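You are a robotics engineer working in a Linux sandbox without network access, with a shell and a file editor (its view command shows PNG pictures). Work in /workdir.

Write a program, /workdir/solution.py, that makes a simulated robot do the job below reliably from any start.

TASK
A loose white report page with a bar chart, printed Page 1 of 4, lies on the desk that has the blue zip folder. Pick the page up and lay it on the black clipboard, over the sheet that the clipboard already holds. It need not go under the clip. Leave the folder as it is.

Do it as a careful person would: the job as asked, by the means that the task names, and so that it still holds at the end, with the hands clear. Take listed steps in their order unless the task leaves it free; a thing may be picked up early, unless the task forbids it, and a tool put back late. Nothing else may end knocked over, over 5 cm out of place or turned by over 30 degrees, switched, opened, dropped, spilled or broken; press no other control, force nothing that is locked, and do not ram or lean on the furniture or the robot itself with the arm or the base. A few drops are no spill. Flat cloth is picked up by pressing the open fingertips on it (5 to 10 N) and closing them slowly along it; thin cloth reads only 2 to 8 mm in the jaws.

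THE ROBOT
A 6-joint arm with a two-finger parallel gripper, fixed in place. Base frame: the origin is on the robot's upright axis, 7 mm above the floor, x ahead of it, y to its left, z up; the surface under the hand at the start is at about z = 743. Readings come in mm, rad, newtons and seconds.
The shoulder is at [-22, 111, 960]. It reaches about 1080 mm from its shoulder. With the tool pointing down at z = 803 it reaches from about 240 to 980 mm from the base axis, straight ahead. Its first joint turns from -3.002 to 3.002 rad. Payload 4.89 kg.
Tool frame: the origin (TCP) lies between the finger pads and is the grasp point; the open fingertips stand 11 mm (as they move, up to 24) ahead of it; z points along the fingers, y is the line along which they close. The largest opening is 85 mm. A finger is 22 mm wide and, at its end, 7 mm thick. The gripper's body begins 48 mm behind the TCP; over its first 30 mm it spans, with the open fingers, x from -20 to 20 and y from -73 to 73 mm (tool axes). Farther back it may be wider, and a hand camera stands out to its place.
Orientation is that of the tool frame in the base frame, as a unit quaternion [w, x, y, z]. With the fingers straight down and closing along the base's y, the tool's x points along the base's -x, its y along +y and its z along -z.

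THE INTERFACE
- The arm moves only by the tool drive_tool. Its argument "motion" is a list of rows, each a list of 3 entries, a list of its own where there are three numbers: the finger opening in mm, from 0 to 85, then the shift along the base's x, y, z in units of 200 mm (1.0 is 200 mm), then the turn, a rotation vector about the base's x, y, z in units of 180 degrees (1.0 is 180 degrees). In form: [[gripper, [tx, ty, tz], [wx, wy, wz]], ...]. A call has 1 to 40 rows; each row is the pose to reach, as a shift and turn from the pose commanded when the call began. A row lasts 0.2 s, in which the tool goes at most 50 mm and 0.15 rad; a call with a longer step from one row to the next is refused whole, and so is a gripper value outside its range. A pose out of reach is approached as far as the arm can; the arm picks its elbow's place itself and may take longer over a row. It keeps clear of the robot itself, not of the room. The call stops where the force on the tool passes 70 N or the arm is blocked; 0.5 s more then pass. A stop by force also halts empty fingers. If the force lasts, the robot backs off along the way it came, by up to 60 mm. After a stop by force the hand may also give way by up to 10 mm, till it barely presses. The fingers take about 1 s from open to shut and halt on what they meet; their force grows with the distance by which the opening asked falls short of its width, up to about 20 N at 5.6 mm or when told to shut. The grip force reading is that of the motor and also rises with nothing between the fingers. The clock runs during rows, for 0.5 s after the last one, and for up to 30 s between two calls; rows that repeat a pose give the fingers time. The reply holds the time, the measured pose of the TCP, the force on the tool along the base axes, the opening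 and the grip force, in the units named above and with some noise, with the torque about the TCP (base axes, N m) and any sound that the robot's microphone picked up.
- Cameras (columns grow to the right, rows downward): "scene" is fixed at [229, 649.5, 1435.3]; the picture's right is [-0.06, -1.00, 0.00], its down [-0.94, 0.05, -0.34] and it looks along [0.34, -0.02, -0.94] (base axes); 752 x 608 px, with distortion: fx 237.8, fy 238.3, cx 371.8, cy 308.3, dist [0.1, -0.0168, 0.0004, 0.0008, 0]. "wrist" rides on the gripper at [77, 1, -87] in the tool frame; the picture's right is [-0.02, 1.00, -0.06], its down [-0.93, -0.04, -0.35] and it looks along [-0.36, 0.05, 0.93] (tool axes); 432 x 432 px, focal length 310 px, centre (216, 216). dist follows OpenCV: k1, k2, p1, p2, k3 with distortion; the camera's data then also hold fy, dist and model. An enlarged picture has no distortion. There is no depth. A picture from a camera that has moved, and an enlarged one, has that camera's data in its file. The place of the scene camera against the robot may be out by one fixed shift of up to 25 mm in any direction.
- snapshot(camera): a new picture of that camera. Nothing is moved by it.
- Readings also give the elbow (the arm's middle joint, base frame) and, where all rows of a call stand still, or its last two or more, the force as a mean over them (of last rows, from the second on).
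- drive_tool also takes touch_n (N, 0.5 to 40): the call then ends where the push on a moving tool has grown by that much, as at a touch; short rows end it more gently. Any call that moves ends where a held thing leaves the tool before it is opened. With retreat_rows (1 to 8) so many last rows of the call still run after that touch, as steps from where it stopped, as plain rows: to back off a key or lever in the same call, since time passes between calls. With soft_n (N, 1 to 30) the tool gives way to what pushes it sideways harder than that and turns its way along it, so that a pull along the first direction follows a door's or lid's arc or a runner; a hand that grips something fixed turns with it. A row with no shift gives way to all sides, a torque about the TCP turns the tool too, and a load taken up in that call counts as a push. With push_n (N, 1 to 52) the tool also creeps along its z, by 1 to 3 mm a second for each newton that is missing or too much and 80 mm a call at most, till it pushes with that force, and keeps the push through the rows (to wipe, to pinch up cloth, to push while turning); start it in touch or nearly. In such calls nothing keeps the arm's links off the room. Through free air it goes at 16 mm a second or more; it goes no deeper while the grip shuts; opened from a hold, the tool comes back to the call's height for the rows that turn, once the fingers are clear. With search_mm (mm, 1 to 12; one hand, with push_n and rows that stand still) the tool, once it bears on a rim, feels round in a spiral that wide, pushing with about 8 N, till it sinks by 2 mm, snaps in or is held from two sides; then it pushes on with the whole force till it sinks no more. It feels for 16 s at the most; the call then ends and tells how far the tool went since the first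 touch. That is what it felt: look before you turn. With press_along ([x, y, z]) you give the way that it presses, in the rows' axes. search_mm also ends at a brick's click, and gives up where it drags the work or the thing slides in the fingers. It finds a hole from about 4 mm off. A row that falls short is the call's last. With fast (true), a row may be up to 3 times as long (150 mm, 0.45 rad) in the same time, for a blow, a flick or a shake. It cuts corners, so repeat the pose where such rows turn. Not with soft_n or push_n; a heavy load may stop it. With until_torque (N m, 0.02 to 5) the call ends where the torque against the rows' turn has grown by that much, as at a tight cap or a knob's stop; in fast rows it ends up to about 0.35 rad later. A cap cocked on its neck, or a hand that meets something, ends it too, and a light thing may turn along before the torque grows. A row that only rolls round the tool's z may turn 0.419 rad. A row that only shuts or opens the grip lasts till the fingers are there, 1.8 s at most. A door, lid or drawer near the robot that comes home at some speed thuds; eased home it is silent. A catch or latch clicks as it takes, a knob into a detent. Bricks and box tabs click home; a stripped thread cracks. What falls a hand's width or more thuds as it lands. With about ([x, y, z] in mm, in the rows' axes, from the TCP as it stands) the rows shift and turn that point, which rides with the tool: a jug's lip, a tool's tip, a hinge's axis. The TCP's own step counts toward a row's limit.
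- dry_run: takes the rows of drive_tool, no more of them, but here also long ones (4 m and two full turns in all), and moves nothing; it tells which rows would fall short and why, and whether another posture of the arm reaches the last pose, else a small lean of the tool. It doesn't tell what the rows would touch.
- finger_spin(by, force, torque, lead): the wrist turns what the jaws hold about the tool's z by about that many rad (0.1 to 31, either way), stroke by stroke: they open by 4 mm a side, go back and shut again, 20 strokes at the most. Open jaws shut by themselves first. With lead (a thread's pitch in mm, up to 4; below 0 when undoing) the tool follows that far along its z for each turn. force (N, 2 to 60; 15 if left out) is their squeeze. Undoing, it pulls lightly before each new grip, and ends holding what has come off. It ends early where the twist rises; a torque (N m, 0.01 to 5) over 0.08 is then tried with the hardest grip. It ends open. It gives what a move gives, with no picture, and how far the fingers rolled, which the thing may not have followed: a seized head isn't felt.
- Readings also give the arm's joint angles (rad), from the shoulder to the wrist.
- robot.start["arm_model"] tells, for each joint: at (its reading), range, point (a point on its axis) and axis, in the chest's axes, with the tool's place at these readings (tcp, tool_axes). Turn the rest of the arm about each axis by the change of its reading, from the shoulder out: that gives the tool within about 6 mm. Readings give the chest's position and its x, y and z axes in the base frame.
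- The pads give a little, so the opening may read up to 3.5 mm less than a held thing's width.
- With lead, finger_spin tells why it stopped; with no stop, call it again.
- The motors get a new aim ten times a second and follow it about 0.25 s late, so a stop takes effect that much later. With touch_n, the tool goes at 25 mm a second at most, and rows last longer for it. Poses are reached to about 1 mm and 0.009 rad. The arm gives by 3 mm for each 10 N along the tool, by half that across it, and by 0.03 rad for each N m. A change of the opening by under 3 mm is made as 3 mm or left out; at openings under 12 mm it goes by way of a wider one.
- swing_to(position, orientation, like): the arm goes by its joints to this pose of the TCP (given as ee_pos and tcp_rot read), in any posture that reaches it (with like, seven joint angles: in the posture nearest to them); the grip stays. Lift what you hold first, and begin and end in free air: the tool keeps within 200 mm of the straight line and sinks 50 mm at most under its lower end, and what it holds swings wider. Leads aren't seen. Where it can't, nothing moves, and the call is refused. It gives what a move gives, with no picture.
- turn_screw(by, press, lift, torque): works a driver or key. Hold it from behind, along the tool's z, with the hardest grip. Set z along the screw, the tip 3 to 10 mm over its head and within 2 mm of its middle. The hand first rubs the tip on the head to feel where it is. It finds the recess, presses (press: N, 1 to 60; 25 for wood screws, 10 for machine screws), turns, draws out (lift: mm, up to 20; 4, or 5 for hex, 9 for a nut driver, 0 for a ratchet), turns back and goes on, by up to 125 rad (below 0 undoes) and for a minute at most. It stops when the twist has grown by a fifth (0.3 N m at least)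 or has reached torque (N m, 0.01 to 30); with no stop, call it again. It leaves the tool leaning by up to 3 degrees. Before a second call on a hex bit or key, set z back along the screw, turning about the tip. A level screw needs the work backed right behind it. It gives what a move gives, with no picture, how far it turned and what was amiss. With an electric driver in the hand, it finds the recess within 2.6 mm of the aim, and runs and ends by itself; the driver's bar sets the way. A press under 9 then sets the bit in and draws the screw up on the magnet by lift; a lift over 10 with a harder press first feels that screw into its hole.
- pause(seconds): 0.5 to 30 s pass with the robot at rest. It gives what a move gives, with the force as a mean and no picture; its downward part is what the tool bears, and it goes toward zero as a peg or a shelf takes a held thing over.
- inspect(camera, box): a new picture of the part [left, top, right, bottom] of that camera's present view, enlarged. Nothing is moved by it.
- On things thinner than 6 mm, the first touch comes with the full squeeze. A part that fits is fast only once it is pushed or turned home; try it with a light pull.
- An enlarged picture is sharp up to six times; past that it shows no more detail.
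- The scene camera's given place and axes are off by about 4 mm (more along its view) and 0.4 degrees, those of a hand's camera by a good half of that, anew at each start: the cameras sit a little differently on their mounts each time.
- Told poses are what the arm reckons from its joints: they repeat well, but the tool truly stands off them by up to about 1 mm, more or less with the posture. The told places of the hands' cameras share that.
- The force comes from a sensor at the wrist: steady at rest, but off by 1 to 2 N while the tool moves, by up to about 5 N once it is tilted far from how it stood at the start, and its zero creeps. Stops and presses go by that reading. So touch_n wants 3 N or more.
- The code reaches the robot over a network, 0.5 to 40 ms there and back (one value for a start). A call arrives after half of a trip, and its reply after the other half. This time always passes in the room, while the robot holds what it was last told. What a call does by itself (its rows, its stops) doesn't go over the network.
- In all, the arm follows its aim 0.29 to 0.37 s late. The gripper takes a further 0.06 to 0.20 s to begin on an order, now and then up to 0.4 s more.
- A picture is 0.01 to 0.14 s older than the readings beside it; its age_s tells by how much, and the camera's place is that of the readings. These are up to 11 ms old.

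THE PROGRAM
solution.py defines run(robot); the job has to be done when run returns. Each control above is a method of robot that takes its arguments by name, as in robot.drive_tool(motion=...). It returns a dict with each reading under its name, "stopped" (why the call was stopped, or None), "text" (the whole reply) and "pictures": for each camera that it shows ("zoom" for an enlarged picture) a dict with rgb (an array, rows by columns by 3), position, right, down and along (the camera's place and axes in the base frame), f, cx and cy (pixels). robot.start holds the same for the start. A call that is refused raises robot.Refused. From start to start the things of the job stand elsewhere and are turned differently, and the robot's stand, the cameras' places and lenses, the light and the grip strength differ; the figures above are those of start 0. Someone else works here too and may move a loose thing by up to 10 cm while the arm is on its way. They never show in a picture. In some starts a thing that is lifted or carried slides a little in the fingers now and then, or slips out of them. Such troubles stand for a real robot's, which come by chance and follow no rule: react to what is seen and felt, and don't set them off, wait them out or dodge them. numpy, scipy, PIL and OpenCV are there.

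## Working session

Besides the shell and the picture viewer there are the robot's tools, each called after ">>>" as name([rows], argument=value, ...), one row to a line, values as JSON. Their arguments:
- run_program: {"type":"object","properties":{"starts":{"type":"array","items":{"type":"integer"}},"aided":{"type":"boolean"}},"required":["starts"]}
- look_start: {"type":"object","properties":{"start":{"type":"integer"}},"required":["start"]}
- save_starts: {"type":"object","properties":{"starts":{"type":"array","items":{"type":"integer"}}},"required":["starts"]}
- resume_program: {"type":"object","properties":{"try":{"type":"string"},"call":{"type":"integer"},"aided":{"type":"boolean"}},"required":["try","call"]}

Start 0 reads:
time: 0.0
ee_pos: [405.9, 423.4, 1013.5]
tcp_rot: [0.0, 0.0, 1.0, 0.0]
contact_force: [0.0, 0.0, 0.0]
ft_torque: [0.0, 0.0, 0.0]
finger_gap: 85.2
grip_force: 0.1
joint angles: [0.639, 0.138, 0.0, 1.758, 1.897, 1.571, 0.639]
elbow: [102.8, 40.0, 1381.1]
chest position: [0.0, -0.1, 959.9]
chest axes: [[1.0, -0.0003, 0.0], [0.0003, 1.0, 0.0], [0.0, 0.0, 1.0]]
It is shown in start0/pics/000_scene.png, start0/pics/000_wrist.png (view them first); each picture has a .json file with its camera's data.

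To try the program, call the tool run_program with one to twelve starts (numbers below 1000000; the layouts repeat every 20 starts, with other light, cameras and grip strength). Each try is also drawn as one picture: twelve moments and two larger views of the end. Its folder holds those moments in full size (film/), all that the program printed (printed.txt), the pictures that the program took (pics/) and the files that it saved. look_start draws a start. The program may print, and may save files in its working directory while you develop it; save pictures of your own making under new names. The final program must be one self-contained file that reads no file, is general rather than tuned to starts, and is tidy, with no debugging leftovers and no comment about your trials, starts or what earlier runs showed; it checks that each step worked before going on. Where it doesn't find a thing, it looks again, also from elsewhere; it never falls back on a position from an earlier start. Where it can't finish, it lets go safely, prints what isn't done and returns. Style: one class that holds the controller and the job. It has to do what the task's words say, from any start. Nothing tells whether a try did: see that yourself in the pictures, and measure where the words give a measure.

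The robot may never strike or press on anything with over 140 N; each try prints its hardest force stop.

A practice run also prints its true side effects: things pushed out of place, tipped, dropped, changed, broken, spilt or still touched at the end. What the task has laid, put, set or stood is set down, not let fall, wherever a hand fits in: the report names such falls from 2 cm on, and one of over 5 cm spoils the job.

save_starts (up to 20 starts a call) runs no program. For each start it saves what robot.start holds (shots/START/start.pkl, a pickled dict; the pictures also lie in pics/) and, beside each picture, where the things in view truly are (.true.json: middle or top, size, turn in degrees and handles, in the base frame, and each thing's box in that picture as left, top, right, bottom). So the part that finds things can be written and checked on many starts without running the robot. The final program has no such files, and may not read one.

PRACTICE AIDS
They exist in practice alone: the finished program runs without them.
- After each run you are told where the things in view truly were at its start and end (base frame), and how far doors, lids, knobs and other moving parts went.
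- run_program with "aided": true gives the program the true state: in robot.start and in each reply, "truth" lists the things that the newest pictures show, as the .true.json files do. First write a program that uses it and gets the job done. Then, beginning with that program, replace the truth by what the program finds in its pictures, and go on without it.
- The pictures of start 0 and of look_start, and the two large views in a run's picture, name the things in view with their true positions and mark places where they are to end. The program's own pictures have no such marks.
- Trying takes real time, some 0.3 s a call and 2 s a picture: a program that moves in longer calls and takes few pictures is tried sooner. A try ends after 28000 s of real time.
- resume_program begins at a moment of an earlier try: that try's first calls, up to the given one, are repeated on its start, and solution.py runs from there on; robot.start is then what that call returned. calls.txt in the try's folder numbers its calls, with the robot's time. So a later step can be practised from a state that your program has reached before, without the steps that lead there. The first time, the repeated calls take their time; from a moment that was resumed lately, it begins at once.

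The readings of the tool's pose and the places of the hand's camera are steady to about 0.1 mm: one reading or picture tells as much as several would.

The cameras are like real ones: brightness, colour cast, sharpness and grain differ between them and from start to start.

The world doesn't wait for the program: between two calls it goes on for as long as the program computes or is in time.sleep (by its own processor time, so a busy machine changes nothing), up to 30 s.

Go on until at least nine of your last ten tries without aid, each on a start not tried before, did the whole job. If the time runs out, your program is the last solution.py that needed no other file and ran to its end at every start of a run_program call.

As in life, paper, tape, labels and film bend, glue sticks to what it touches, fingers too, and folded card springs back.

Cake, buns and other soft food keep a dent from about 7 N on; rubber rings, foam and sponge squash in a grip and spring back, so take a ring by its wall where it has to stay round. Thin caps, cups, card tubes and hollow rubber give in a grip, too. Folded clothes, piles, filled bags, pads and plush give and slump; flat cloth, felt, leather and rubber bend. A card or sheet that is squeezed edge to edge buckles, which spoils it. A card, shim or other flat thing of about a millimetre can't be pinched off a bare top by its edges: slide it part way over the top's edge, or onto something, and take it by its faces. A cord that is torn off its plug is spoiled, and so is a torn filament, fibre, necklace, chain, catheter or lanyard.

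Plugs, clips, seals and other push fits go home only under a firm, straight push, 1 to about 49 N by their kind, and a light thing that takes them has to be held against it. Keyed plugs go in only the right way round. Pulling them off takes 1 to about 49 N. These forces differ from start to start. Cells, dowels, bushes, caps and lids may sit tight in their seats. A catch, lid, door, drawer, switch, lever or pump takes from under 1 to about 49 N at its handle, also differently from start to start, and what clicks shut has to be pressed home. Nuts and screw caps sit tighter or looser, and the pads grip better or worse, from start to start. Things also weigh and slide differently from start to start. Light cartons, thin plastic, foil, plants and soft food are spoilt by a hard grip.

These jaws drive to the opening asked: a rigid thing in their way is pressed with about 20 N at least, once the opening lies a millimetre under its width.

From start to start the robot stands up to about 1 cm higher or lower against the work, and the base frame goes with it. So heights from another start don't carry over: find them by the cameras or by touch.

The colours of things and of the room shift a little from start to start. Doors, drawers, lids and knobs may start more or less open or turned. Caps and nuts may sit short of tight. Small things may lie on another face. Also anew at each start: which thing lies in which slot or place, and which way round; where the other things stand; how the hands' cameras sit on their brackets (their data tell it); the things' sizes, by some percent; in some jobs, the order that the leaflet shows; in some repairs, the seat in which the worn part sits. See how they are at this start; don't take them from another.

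View /workdir/start0/pics/000_scene.png

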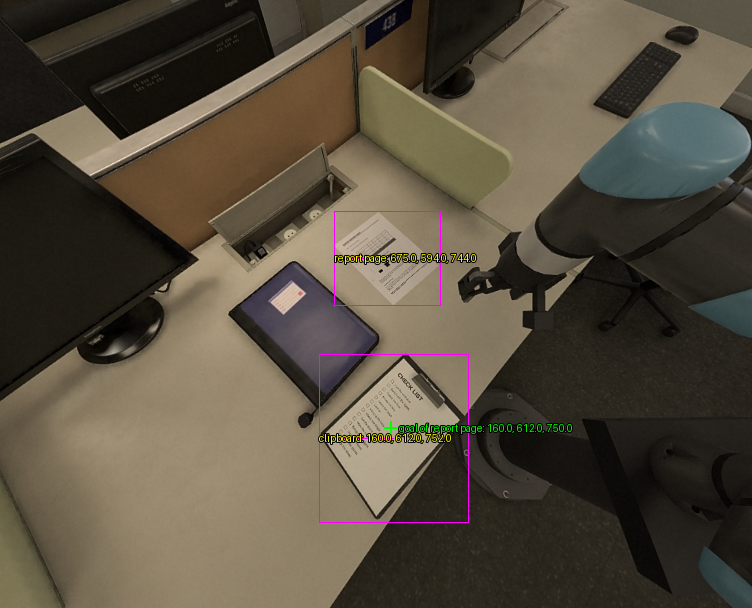

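View /workdir/start0/pics/000_wrist.png

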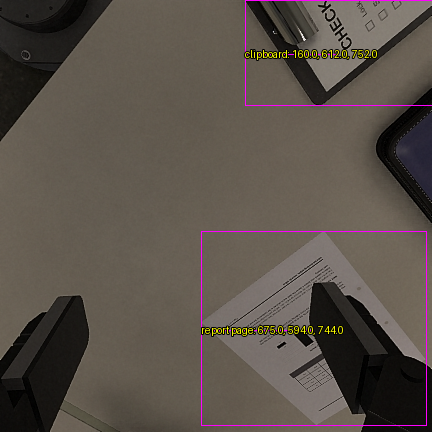

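```bash
cd /workdir; ls -laR . | head -50; cat start0/pics/*.json; nproc; python3 -V
```

```text
.:
total 16
drwxr-xr-x  4 agent agent 4096 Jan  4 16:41 .
drwxr-xr-x 22 root  root  4096 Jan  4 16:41 ..
drwxr-xr-x  2 agent agent 4096 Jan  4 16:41 pics
drwxr-xr-x  3 agent agent 4096 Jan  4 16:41 start0

./pics:
total 8
drwxr-xr-x 2 agent agent 4096 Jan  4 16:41 .
drwxr-xr-x 4 agent agent 4096 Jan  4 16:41 ..

./start0:
total 12
drwxr-xr-x 3 agent agent 4096 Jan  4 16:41 .
drwxr-xr-x 4 agent agent 4096 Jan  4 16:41 ..
drwxr-xr-x 2 agent agent 4096 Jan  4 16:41 pics

./start0/pics:
total 804
drwxr-xr-x 2 agent agent   4096 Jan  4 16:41 .
drwxr-xr-x 3 agent agent   4096 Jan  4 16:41 ..
-rw-r--r-- 1 agent agent    271 Jan  1  1970 000_scene.json
-rw-r--r-- 1 agent agent 570768 Jan  1  1970 000_scene.png
-rw-r--r-- 1 agent agent    195 Jan  1  1970 000_wrist.json
-rw-r--r-- 1 agent agent 229462 Jan  1  1970 000_wrist.png
{"position": [229.0, 649.5, 1435.3], "right": [-0.056, -0.9984, 0.0], "down": [-0.9374, 0.0525, -0.3441], "along": [0.3436, -0.0193, -0.9389], "f": 237.8, "cx": 371.8, "cy": 308.3, "fy": 238.3, "dist": [0.1, -0.0168, 0.0004, 0.0008, 0], "model": "radial", "age_s": 0.058}{"position": [328.5, 423.6, 1101.7], "right": [0.0222, 0.9981, 0.0579], "down": [0.9342, -0.0414, 0.3543], "along": [0.356, 0.0462, -0.9334], "f": 310.2, "cx": 216.0, "cy": 216.0, "age_s": 0.036}2
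Python 3.13.15
```

>>> save_starts(starts=[0,1,2,3,4,5,6,7,8,9,10,11,12,13,14,15,16,17,18,19])

```text
shots/0: start.pkl, pics/000_scene.true.json, pics/000_wrist.true.json
shots/1: start.pkl, pics/000_scene.true.json, pics/000_wrist.true.json
shots/2: start.pkl, pics/000_scene.true.json, pics/000_wrist.true.json
shots/3: start.pkl, pics/000_scene.true.json, pics/000_wrist.true.json
shots/4: start.pkl, pics/000_scene.true.json, pics/000_wrist.true.json
shots/5: start.pkl, pics/000_scene.true.json, pics/000_wrist.true.json
shots/6: start.pkl, pics/000_scene.true.json, pics/000_wrist.true.json
shots/7: start.pkl, pics/000_scene.true.json, pics/000_wrist.true.json
shots/8: start.pkl, pics/000_scene.true.json, pics/000_wrist.true.json
shots/9: start.pkl, pics/000_scene.true.json, pics/000_wrist.true.json
shots/10: start.pkl, pics/000_scene.true.json, pics/000_wrist.true.json
shots/11: start.pkl, pics/000_scene.true.json, pics/000_wrist.true.json
shots/12: start.pkl, pics/000_scene.true.json, pics/000_wrist.true.json
shots/13: start.pkl, pics/000_scene.true.json, pics/000_wrist.true.json
shots/14: start.pkl, pics/000_scene.true.json, pics/000_wrist.true.json
shots/15: start.pkl, pics/000_scene.true.json, pics/000_wrist.true.json
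shots/16: start.pkl, pics/000_scene.true.json, pics/000_wrist.true.json
shots/17: start.pkl, pics/000_scene.true.json, pics/000_wrist.true.json
shots/18: start.pkl, pics/000_scene.true.json, pics/000_wrist.true.json
shots/19: start.pkl, pics/000_scene.true.json, pics/000_wrist.true.json
```

```bash
cd /workdir; ls shots/0 shots/0/pics; cat shots/0/pics/*.true.json; python3 -c "
import pickle
d=pickle.load(open('shots/0/start.pkl','rb'))
for k,v in d.items():
    if k=='pictures':
        for c,p in v.items(): print(c,{a:(b if a!='rgb' else b.shape) for a,b in p.items()})
    else: print(k,repr(v))
"
python3 -c "
import pickle,json
for s in range(20):
    d=pickle.load(open(f'shots/{s}/start.pkl','rb'))
    print(s,d['ee_pos'],d['tcp_rot'],d['pictures']['scene']['position'],d['pictures']['scene']['f'])
    print('   ',open(f'shots/{s}/pics/000_scene.true.json').read().replace('\n','').replace('  ',''))
"
```

```text
shots/0:
pics
start.pkl

shots/0/pics:
000_scene.json
000_scene.png
000_scene.true.json
000_wrist.json
000_wrist.png
000_wrist.true.json
{"time_s": 0.0, "things": [{"name": "report page", "centre": [675.0, 594.0, 744.0], "corners": [[724.0, 769.0, 745.0], [494.0, 582.0, 744.0], [627.0, 419.0, 745.0], [857.0, 606.0, 744.0]], "top_z": 745.0, "own_corners": [[494.0, 582.0, 744.0], [627.0, 419.0, 745.0], [857.0, 606.0, 744.0], [724.0, 769.0, 745.0]], "lies_open": 1.0, "box": [334, 211, 440, 305]}, {"name": "clipboard", "centre": [160.0, 612.0, 752.0], "size": [224.0, 315.0, 18.0], "yaw": -142.0, "tilt": 0, "foot_top_z": [743.0, 761.0], "box": [319, 354, 468, 522]}]}{"time_s": 0.0, "things": [{"name": "report page", "centre": [675.0, 594.0, 744.0], "corners": [[724.0, 769.0, 745.0], [494.0, 582.0, 744.0], [627.0, 419.0, 745.0], [857.0, 606.0, 744.0]], "top_z": 745.0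, "own_corners": [[494.0, 582.0, 744.0], [627.0, 419.0, 745.0], [857.0, 606.0, 744.0], [724.0, 769.0, 745.0]], "lies_open": 1.0, "box": [201, 231, 426, 425]}, {"name": "clipboard", "centre": [160.0, 612.0, 752.0], "size": [224.0, 315.0, 18.0], "yaw": -142.0, "tilt": 0, "foot_top_z": [743.0, 761.0], "box": [245, 0, 432, 105]}]}stopped None
text 'time: 0.0\nee_pos: [405.9, 423.4, 1013.5]\ntcp_rot: [0.0, 0.0, 1.0, 0.0]\ncontact_force: [0.0, 0.0, 0.0]\nft_torque: [0.0, 0.0, 0.0]\nfinger_gap: 85.2\ngrip_force: 0.1\njoint angles: [0.639, 0.138, 0.0, 1.758, 1.897, 1.571, 0.639]\nelbow: [102.8, 40.0, 1381.1]\nchest position: [0.0, -0.1, 959.9]\nchest axes: [[1.0, -0.0003, 0.0], [0.0003, 1.0, 0.0], [0.0, 0.0, 1.0]]'
time 0.0
ee_pos [405.9, 423.4, 1013.5]
tcp_rot [0.0, 0.0, 1.0, 0.0]
contact_force [0.0, 0.0, 0.0]
ft_torque [0.0, 0.0, 0.0]
finger_gap 85.2
grip_force 0.1
joint angles [0.639, 0.138, 0.0, 1.758, 1.897, 1.571, 0.639]
elbow [102.8, 40.0, 1381.1]
chest position [0.0, -0.1, 959.9]
chest axes [[1.0, -0.0003, 0.0], [0.0003, 1.0, 0.0], [0.0, 0.0, 1.0]]
scene {'position': array([ 229. ,  649.5, 1435.3]), 'right': array([-0.056 , -0.9984,  0.    ]), 'down': array([-0.9374,  0.0525, -0.3441]), 'along': array([ 0.3436, -0.0193, -0.9389]), 'f': 237.8, 'cx': 371.8, 'cy': 308.3, 'fy': 238.3, 'dist': array([ 0.1   , -0.0168,  0.0004,  0.0008,  0.    ]), 'model': 'radial', 'age_s': 0.058, 'rgb': (608, 752, 3)}
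wrist {'position': array([ 328.5,  423.6, 1101.7]), 'right': array([0.0222, 0.9981, 0.0579]), 'down': array([ 0.9342, -0.0414,  0.3543]), 'along': array([ 0.356 ,  0.0462, -0.9334]), 'f': 310.2, 'cx': 216.0, 'cy': 216.0, 'age_s': 0.036, 'rgb': (432, 432, 3)}
arm_model {'at': [0.63844, 0.13806, 0.0, 1.75824, 1.89682, 1.57027, 0.63879], 'range': [[-2.96706, 2.96706], [-1.65806, 1.95477], [0.0, 0.0], [0.03491, 2.86234], [-1.15192, 4.76475], [-2.96706, 2.96706], [-3.05433, 3.05433]], 'point': [[60.0, 0.0, 0.0], [-22.2, 110.8, 0.0], [-22.2, 110.8, 0.0], [102.8, 40.5, 421.0], [401.1, 261.8, 295.6], [325.4, 363.8, 295.6], [405.7, 423.5, 195.6]], 'axis': [[0.0, 0.0, 1.0], [-0.5959, 0.8031, 0.0], [0.0, 0.0, 0.0], [-0.5959, 0.8031, 0.0], [0.5959, -0.8031, 0.0], [-0.8031, -0.5959, -0.0006], [0.0002, 0.0007, -1.0]], 'slides': [False, False, False, False, False, False, False], 'tcp': [405.8, 423.5, 53.6], 'tool_axes': [[-1.0, 0.0004, -0.0002], [0.0004, 1.0, 0.0007], [0.0002, 0.0007, -1.0]]}
0 [405.9, 423.4, 1013.5] [0.0, 0.0, 1.0, 0.0] [ 229.   649.5 1435.3] 237.8
    {"time_s": 0.0, "things": [{"name": "report page", "centre": [675.0, 594.0, 744.0], "corners": [[724.0, 769.0, 745.0], [494.0, 582.0, 744.0], [627.0, 419.0, 745.0], [857.0, 606.0, 744.0]], "top_z": 745.0, "own_corners": [[494.0, 582.0, 744.0], [627.0, 419.0, 745.0], [857.0, 606.0, 744.0], [724.0, 769.0, 745.0]], "lies_open": 1.0, "box": [334, 211, 440, 305]}, {"name": "clipboard", "centre": [160.0, 612.0, 752.0], "size": [224.0, 315.0, 18.0], "yaw": -142.0, "tilt": 0, "foot_top_z": [743.0, 761.0], "box": [319, 354, 468, 522]}]}
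1 [582.8, 128.1, 946.2] [0.0, 0.0, 1.0, 0.0] [  65.2  646.6 1285.7] 291.4
    {"time_s": 0.0, "things": [{"name": "report page", "centre": [727.0, 535.0, 751.0], "corners": [[790.0, 705.0, 752.0], [545.0, 537.0, 752.0], [664.0, 364.0, 752.0], [909.0, 532.0, 751.0]], "top_z": 752.0, "own_corners": [[545.0, 537.0, 752.0], [664.0, 364.0, 752.0], [909.0, 532.0, 751.0], [790.0, 705.0, 752.0]], "lies_open": 1.0, "box": [323, 173, 449, 256]}, {"name": "clipboard", "centre": [225.0, 598.0, 759.0], "size": [219.0, 307.0, 17.0], "yaw": -143.0, "tilt": 0, "foot_top_z": [750.0, 767.0], "box": [295, 304, 497, 522]}]}
2 [254.2, 508.8, 948.1] [0.0, 0.0, 1.0, 0.0] [ 395.6 -627.3 1292.6] 358.7
    {"time_s": 0.0, "things": [{"name": "report page", "centre": [601.0, 667.0, 749.0], "corners": [[635.0, 846.0, 749.0], [421.0, 640.0, 749.0], [566.0, 489.0, 749.0], [780.0, 695.0, 749.0]], "top_z": 749.0, "own_corners": [[421.0, 640.0, 749.0], [566.0, 489.0, 749.0], [780.0, 695.0, 749.0], [635.0, 846.0, 749.0]], "lies_open": 1.0, "box": [427, 263, 526, 301]}, {"name": "clipboard", "centre": [86.0, 652.0, 757.0], "size": [239.0, 336.0, 19.0], "yaw": 45.0, "tilt": 0, "foot_top_z": [747.0, 766.0], "box": [295, 254, 389, 295]}, {"name": "folder cover", "centre": [341.0, 903.0, 772.0], "handles": [[396.0, 775.0, 771.0]], "moves": "turns", "axis": [-0.66, -0.75, 0.0], "pivot": [244.0, 987.0, 760.0], "now": -0.0, "shut_open": [0.0, 180.0], "box": [358, 234, 460, 270]}, {"name": "zip folder", "centre": [334.0, 909.0, 759.0], "size": [272.0, 385.0, 22.0], "yaw": -41.0, "tilt": 0, "foot_top_z": [747.0, 770.0], "box": [355, 249, 459, 273]}]}
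3 [435.7, 219.9, 1054.3] [0.0, 0.001, 1.0, 0.001] [ 224.3  496.5 1445.9] 277.7
    {"time_s": 0.0, "things": [{"name": "report page", "centre": [588.0, 593.0, 756.0], "corners": [[637.0, 768.0, 756.0], [406.0, 582.0, 756.0], [538.0, 418.0, 756.0], [769.0, 605.0, 756.0]], "top_z": 756.0, "own_corners": [[406.0, 582.0, 756.0], [538.0, 418.0, 756.0], [769.0, 605.0, 756.0], [637.0, 768.0, 756.0]], "lies_open": 1.0, "box": [184, 248, 322, 347]}, {"name": "clipboard", "centre": [152.0, 506.0, 764.0], "size": [227.0, 319.0, 18.0], "yaw": 53.0, "tilt": 0, "foot_top_z": [755.0, 773.0], "box": [342, 339, 446, 485]}]}
4 [402.6, 218.4, 965.5] [0.0, 0.0, 1.0, 0.0] [  59.7  497.4 1288.2] 306.6
    {"time_s": 0.0, "things": [{"name": "report page", "centre": [667.0, 641.0, 756.0], "corners": [[705.0, 819.0, 756.0], [486.0, 618.0, 756.0], [628.0, 463.0, 757.0], [847.0, 664.0, 756.0]], "top_z": 757.0, "own_corners": [[486.0, 618.0, 756.0], [628.0, 463.0, 757.0], [847.0, 664.0, 756.0], [705.0, 819.0, 756.0]], "lies_open": 1.0, "box": [160, 106, 321, 222]}, {"name": "clipboard", "centre": [207.0, 574.0, 764.0], "size": [245.0, 344.0, 19.0], "yaw": -144.0, "tilt": 0, "foot_top_z": [755.0, 774.0], "box": [187, 242, 416, 473]}]}
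5 [389.1, 319.6, 988.5] [-0.001, 0.0, 1.0, 0.0] [  59.2  498.  1441.3] 335.1
    {"time_s": 0.0, "things": [{"name": "report page", "centre": [734.0, 574.0, 750.0], "corners": [[794.0, 746.0, 751.0], [552.0, 573.0, 751.0], [674.0, 402.0, 751.0], [916.0, 575.0, 750.0]], "top_z": 751.0, "own_corners": [[552.0, 573.0, 751.0], [674.0, 402.0, 751.0], [916.0, 575.0, 750.0], [794.0, 746.0, 751.0]], "lies_open": 1.0, "box": [216, 124, 356, 238]}, {"name": "clipboard", "centre": [314.0, 542.0, 758.0], "size": [215.0, 301.0, 17.0], "yaw": -137.0, "tilt": 0, "foot_top_z": [749.0, 766.0], "box": [244, 253, 402, 411]}]}
6 [-145.7, 506.3, 1028.4] [-0.001, -0.001, 1.0, -0.001] [ 389.6  501.  1451.7] 309.9
    {"time_s": 0.0, "things": [{"name": "report page", "centre": [584.0, 714.0, 760.0], "corners": [[607.0, 894.0, 760.0], [406.0, 676.0, 760.0], [560.0, 534.0, 760.0], [761.0, 752.0, 759.0]], "top_z": 760.0, "own_corners": [[406.0, 676.0, 760.0], [560.0, 534.0, 760.0], [761.0, 752.0, 759.0], [607.0, 894.0, 760.0]], "lies_open": 1.0, "box": [399, 466, 609, 654]}, {"name": "clipboard", "centre": [21.0, 675.0, 768.0], "size": [238.0, 334.0, 19.0], "yaw": 72.0, "tilt": 0, "foot_top_z": [758.0, 777.0], "box": [367, 237, 480, 371]}]}
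7 [148.4, 544.0, 953.7] [0.0, 0.0, 1.0, 0.0] [ 406.4 -624.7 1466.5] 336.7
    {"time_s": 0.0, "things": [{"name": "report page", "centre": [630.0, 588.0, 754.0], "corners": [[688.0, 760.0, 755.0], [448.0, 586.0, 754.0], [571.0, 416.0, 755.0], [811.0, 590.0, 754.0]], "top_z": 755.0, "own_corners": [[448.0, 586.0, 754.0], [571.0, 416.0, 755.0], [811.0, 590.0, 754.0], [688.0, 760.0, 755.0]], "lies_open": 1.0, "box": [310, 424, 404, 479]}, {"name": "clipboard", "centre": [100.0, 690.0, 762.0], "size": [214.0, 301.0, 17.0], "yaw": -147.0, "tilt": 0, "foot_top_z": [753.0, 770.0], "box": [165, 430, 260, 489]}, {"name": "zip end tab", "centre": [154.0, 865.0, 756.0], "moves": "turns", "axis": [-0.89, -0.46, 0.0], "pivot": [159.0, 856.0, 757.0], "now": 0.0, "shut_open": [-80.0, 80.0], "box": [231, 427, 239, 432]}, {"name": "folder cover", "centre": [405.0, 858.0, 778.0], "handles": [[442.0, 723.0, 777.0]], "moves": "turns", "axis": [-0.76, -0.66, 0.0], "pivot": [321.0, 954.0, 766.0], "now": -0.0, "shut_open": [0.0, 180.0], "box": [241, 396, 345, 449]}]}
8 [554.9, 80.5, 944.5] [-0.001, -0.001, 1.0, 0.0] [  61.   493.1 1282.6] 326.6
    {"time_s": 0.0, "things": [{"name": "report page", "centre": [746.0, 544.0, 750.0], "corners": [[807.0, 715.0, 750.0], [564.0, 544.0, 750.0], [685.0, 372.0, 750.0], [928.0, 543.0, 750.0]], "top_z": 750.0, "own_corners": [[564.0, 544.0, 750.0], [685.0, 372.0, 750.0], [928.0, 543.0, 750.0], [807.0, 715.0, 750.0]], "lies_open": 1.0, "box": [114, 163, 284, 265]}, {"name": "clipboard", "centre": [240.0, 616.0, 757.0], "size": [219.0, 308.0, 17.0], "yaw": -145.0, "tilt": 0, "foot_top_z": [749.0, 766.0], "box": [129, 323, 361, 580]}]}
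9 [362.7, 368.5, 996.2] [0.0, 0.001, 1.0, 0.0] [  57.6  645.4 1442.9] 370.7
    {"time_s": 0.0, "things": [{"name": "report page", "centre": [605.0, 639.0, 751.0], "corners": [[641.0, 818.0, 752.0], [425.0, 614.0, 751.0], [568.0, 461.0, 752.0], [785.0, 664.0, 751.0]], "top_z": 752.0, "own_corners": [[425.0, 614.0, 751.0], [568.0, 461.0, 752.0], [785.0, 664.0, 751.0], [641.0, 818.0, 752.0]], "lies_open": 1.0, "box": [158, 162, 326, 277]}, {"name": "clipboard", "centre": [129.0, 584.0, 760.0], "size": [245.0, 344.0, 19.0], "yaw": 60.0, "tilt": 0, "foot_top_z": [750.0, 769.0], "box": [312, 305, 459, 503]}]}
10 [362.0, 508.5, 964.4] [-0.001, 0.0, 1.0, 0.0] [ 405.2 -626.1 1302.9] 393.9
    {"time_s": 0.0, "things": [{"name": "report page", "centre": [569.0, 621.0, 757.0], "corners": [[612.0, 797.0, 757.0], [388.0, 602.0, 757.0], [527.0, 444.0, 757.0], [750.0, 639.0, 757.0]], "top_z": 757.0, "own_corners": [[388.0, 602.0, 757.0], [527.0, 444.0, 757.0], [750.0, 639.0, 757.0], [612.0, 797.0, 757.0]], "lies_open": 1.0, "box": [266, 306, 367, 349]}, {"name": "clipboard", "centre": [34.0, 636.0, 764.0], "size": [227.0, 318.0, 18.0], "yaw": -138.0, "tilt": 0, "foot_top_z": [755.0, 773.0], "box": [89, 314, 211, 366]}, {"name": "folder cover", "centre": [321.0, 868.0, 780.0], "handles": [[370.0, 738.0, 779.0]], "moves": "turns", "axis": [-0.69, -0.72, 0.0], "pivot": [228.0, 956.0, 768.0], "now": -0.0, "shut_open": [0.0, 180.0], "box": [182, 281, 301, 325]}, {"name": "zip folder", "centre": [315.0, 874.0, 767.0], "size": [272.0, 385.0, 22.0], "yaw": -44.0, "tilt": 0, "foot_top_z": [755.0, 778.0], "box": [178, 295, 301, 329]}]}
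11 [58.7, 563.8, 1046.2] [-0.001, 0.0, 1.0, 0.0] [ 404.7 -626.5 1296.9] 345.4
    {"time_s": 0.0, "things": [{"name": "report page", "centre": [623.0, 657.0, 752.0], "corners": [[661.0, 835.0, 753.0], [442.0, 633.0, 752.0], [585.0, 479.0, 753.0], [803.0, 681.0, 752.0]], "top_z": 753.0, "own_corners": [[442.0, 633.0, 752.0], [585.0, 479.0, 753.0], [803.0, 681.0, 752.0], [661.0, 835.0, 753.0]], "lies_open": 1.0, "box": [327, 289, 412, 324]}, {"name": "clipboard", "centre": [155.0, 579.0, 760.0], "size": [217.0, 304.0, 17.0], "yaw": -152.0, "tilt": 0, "foot_top_z": [751.0, 768.0], "box": [203, 303, 294, 349]}]}
12 [-30.6, 629.8, 1013.4] [0.0, -0.001, 1.0, 0.0] [ 393.7  499.5 1435.2] 293.6
    {"time_s": 0.0, "things": [{"name": "report page", "centre": [613.0, 605.0, 745.0], "corners": [[650.0, 783.0, 746.0], [433.0, 580.0, 746.0], [577.0, 427.0, 746.0], [793.0, 630.0, 745.0]], "top_z": 746.0, "own_corners": [[433.0, 580.0, 746.0], [577.0, 427.0, 746.0], [793.0, 630.0, 745.0], [650.0, 783.0, 746.0]], "lies_open": 1.0, "box": [325, 394, 503, 602]}, {"name": "clipboard", "centre": [71.0, 608.0, 753.0], "size": [214.0, 300.0, 17.0], "yaw": -147.0, "tilt": 0, "foot_top_z": [744.0, 761.0], "box": [348, 187, 493, 308]}, {"name": "zip tail tape", "centre": [115.0, 808.0, 750.0], "moves": "turns", "axis": [-0.83, -0.56, 0.0], "pivot": [122.0, 798.0, 757.0], "now": -0.0, "shut_open": [-60.0, 60.0], "box": [496, 261, 505, 271]}, {"name": "zip end tab", "centre": [106.0, 821.0, 747.0], "moves": "turns", "axis": [-0.83, -0.56, 0.0], "pivot": [113.0, 812.0, 748.0], "now": 0.0, "shut_open": [-80.0, 80.0], "box": [497, 257, 512, 272]}]}
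13 [183.3, 400.7, 1035.8] [0.0, 0.0, 1.0, 0.0] [ 390.3 -478.1 1300. ] 327.0
    {"time_s": 0.0, "things": [{"name": "report page", "centre": [560.0, 684.0, 755.0], "corners": [[592.0, 863.0, 756.0], [381.0, 654.0, 755.0], [528.0, 505.0, 756.0], [739.0, 714.0, 755.0]], "top_z": 756.0, "own_corners": [[381.0, 654.0, 755.0], [528.0, 505.0, 756.0], [739.0, 714.0, 755.0], [592.0, 863.0, 756.0]], "lies_open": 1.0, "box": [499, 323, 624, 368]}, {"name": "clipboard", "centre": [-14.0, 733.0, 763.0], "size": [224.0, 314.0, 18.0], "yaw": -128.0, "tilt": 0, "foot_top_z": [754.0, 772.0], "box": [360, 293, 444, 330]}]}
14 [518.2, 375.8, 1051.7] [-0.001, -0.001, 1.0, -0.001] [  63.9  504.4 1286.2] 317.3
    {"time_s": 0.0, "things": [{"name": "report page", "centre": [583.0, 670.0, 752.0], "corners": [[617.0, 848.0, 753.0], [403.0, 643.0, 753.0], [548.0, 491.0, 753.0], [762.0, 696.0, 752.0]], "top_z": 753.0, "own_corners": [[403.0, 643.0, 753.0], [548.0, 491.0, 753.0], [762.0, 696.0, 752.0], [617.0, 848.0, 753.0]], "lies_open": 1.0, "box": [300, 183, 437, 297]}, {"name": "clipboard", "centre": [224.0, 458.0, 760.0], "size": [219.0, 307.0, 17.0], "yaw": 69.0, "tilt": 0, "foot_top_z": [751.0, 769.0], "box": [309, 314, 527, 565]}]}
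15 [-186.5, 609.2, 1004.0] [0.0, 0.0, 1.0, 0.0] [ 393.1 -480.  1443.7] 333.7
    {"time_s": 0.0, "things": [{"name": "report page", "centre": [544.0, 723.0, 743.0], "corners": [[570.0, 903.0, 743.0], [366.0, 687.0, 743.0], [518.0, 543.0, 743.0], [722.0, 759.0, 743.0]], "top_z": 743.0, "own_corners": [[366.0, 687.0, 743.0], [518.0, 543.0, 743.0], [722.0, 759.0, 743.0], [570.0, 903.0, 743.0]], "lies_open": 1.0, "box": [469, 279, 570, 326]}, {"name": "clipboard", "centre": [91.0, 606.0, 751.0], "size": [244.0, 342.0, 19.0], "yaw": -145.0, "tilt": 0, "foot_top_z": [742.0, 761.0], "box": [356, 272, 440, 326]}, {"name": "zip tail tape", "centre": [35.0, 895.0, 748.0], "moves": "turns", "axis": [-0.79, -0.61, 0.0], "pivot": [42.0, 886.0, 755.0], "now": -0.0, "shut_open": [-60.0, 60.0]}, {"name": "zip end tab", "centre": [25.0, 908.0, 744.0], "moves": "turns", "axis": [-0.79, -0.61, 0.0], "pivot": [32.0, 899.0, 746.0], "now": 0.0, "shut_open": [-80.0, 80.0]}]}
16 [-100.3, 435.7, 1025.1] [0.0, -0.002, 1.0, 0.001] [ 225.5 -478.  1447.2] 348.2
    {"time_s": 0.0, "things": [{"name": "report page", "centre": [569.0, 650.0, 745.0], "corners": [[592.0, 831.0, 745.0], [391.0, 612.0, 745.0], [545.0, 470.0, 745.0], [747.0, 688.0, 745.0]], "top_z": 745.0, "own_corners": [[391.0, 612.0, 745.0], [545.0, 470.0, 745.0], [747.0, 688.0, 745.0], [592.0, 831.0, 745.0]], "lies_open": 1.0, "box": [329, 285, 410, 333]}, {"name": "clipboard", "centre": [17.0, 623.0, 752.0], "size": [223.0, 313.0, 18.0], "yaw": -131.0, "tilt": 0, "foot_top_z": [743.0, 761.0], "box": [162, 305, 277, 363]}]}
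17 [238.7, 451.9, 1039.9] [0.0, 0.0, 1.0, 0.0] [ 395.1  638.8 1273.8] 292.1
    {"time_s": 0.0, "things": [{"name": "report page", "centre": [628.0, 640.0, 742.0], "corners": [[672.0, 817.0, 742.0], [447.0, 623.0, 742.0], [584.0, 464.0, 742.0], [809.0, 658.0, 742.0]], "top_z": 742.0, "own_corners": [[447.0, 623.0, 742.0], [584.0, 464.0, 742.0], [809.0, 658.0, 742.0], [672.0, 817.0, 742.0]], "lies_open": 1.0, "box": [54, 392, 317, 619]}, {"name": "clipboard", "centre": [108.0, 633.0, 749.0], "size": [214.0, 301.0, 17.0], "yaw": -133.0, "tilt": 0, "foot_top_z": [740.0, 757.0], "box": [399, 298, 592, 472]}]}
18 [33.3, 434.6, 1025.5] [0.0, 0.0, 1.0, 0.0] [ 220.4  648.2 1442.6] 385.9
    {"time_s": 0.0, "things": [{"name": "report page", "centre": [668.0, 579.0, 752.0], "corners": [[715.0, 755.0, 753.0], [487.0, 565.0, 753.0], [621.0, 404.0, 753.0], [850.0, 593.0, 752.0]], "top_z": 753.0, "own_corners": [[487.0, 565.0, 753.0], [621.0, 404.0, 753.0], [850.0, 593.0, 752.0], [715.0, 755.0, 753.0]], "lies_open": 1.0, "box": [36, 154, 240, 331]}, {"name": "clipboard", "centre": [198.0, 542.0, 761.0], "size": [244.0, 343.0, 19.0], "yaw": 59.0, "tilt": 0, "foot_top_z": [751.0, 770.0], "box": [286, 170, 511, 392]}]}
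19 [356.4, 259.4, 982.8] [0.0, -0.002, 1.0, 0.001] [  62.1  501.2 1445.1] 279.5
    {"time_s": 0.0, "things": [{"name": "report page", "centre": [599.0, 685.0, 753.0], "corners": [[621.0, 866.0, 753.0], [421.0, 646.0, 753.0], [576.0, 505.0, 753.0], [776.0, 724.0, 752.0]], "top_z": 753.0, "own_corners": [[421.0, 646.0, 753.0], [576.0, 505.0, 753.0], [776.0, 724.0, 752.0], [621.0, 866.0, 753.0]], "lies_open": 1.0, "box": [280, 201, 392, 294]}, {"name": "clipboard", "centre": [232.0, 479.0, 760.0], "size": [228.0, 320.0, 18.0], "yaw": 49.0, "tilt": 0, "foot_top_z": [751.0, 769.0], "box": [314, 300, 470, 458]}]}
```

```bash
cd /workdir; mkdir -p v; python3 -c "
import pickle,numpy as np
from PIL import Image
for g in range(4):
    ims=[pickle.load(open(f'shots/{s}/start.pkl','rb'))['pictures']['scene']['rgb'] for s in range(g*6,min(20,g*6+6))]
    while len(ims)<6: ims.append(ims[0]*0)
    Image.fromarray(np.vstack([np.hstack(ims[:3]),np.hstack(ims[3:])])).save(f'v/g{g}.png')
"
```

```text
(no output)
```

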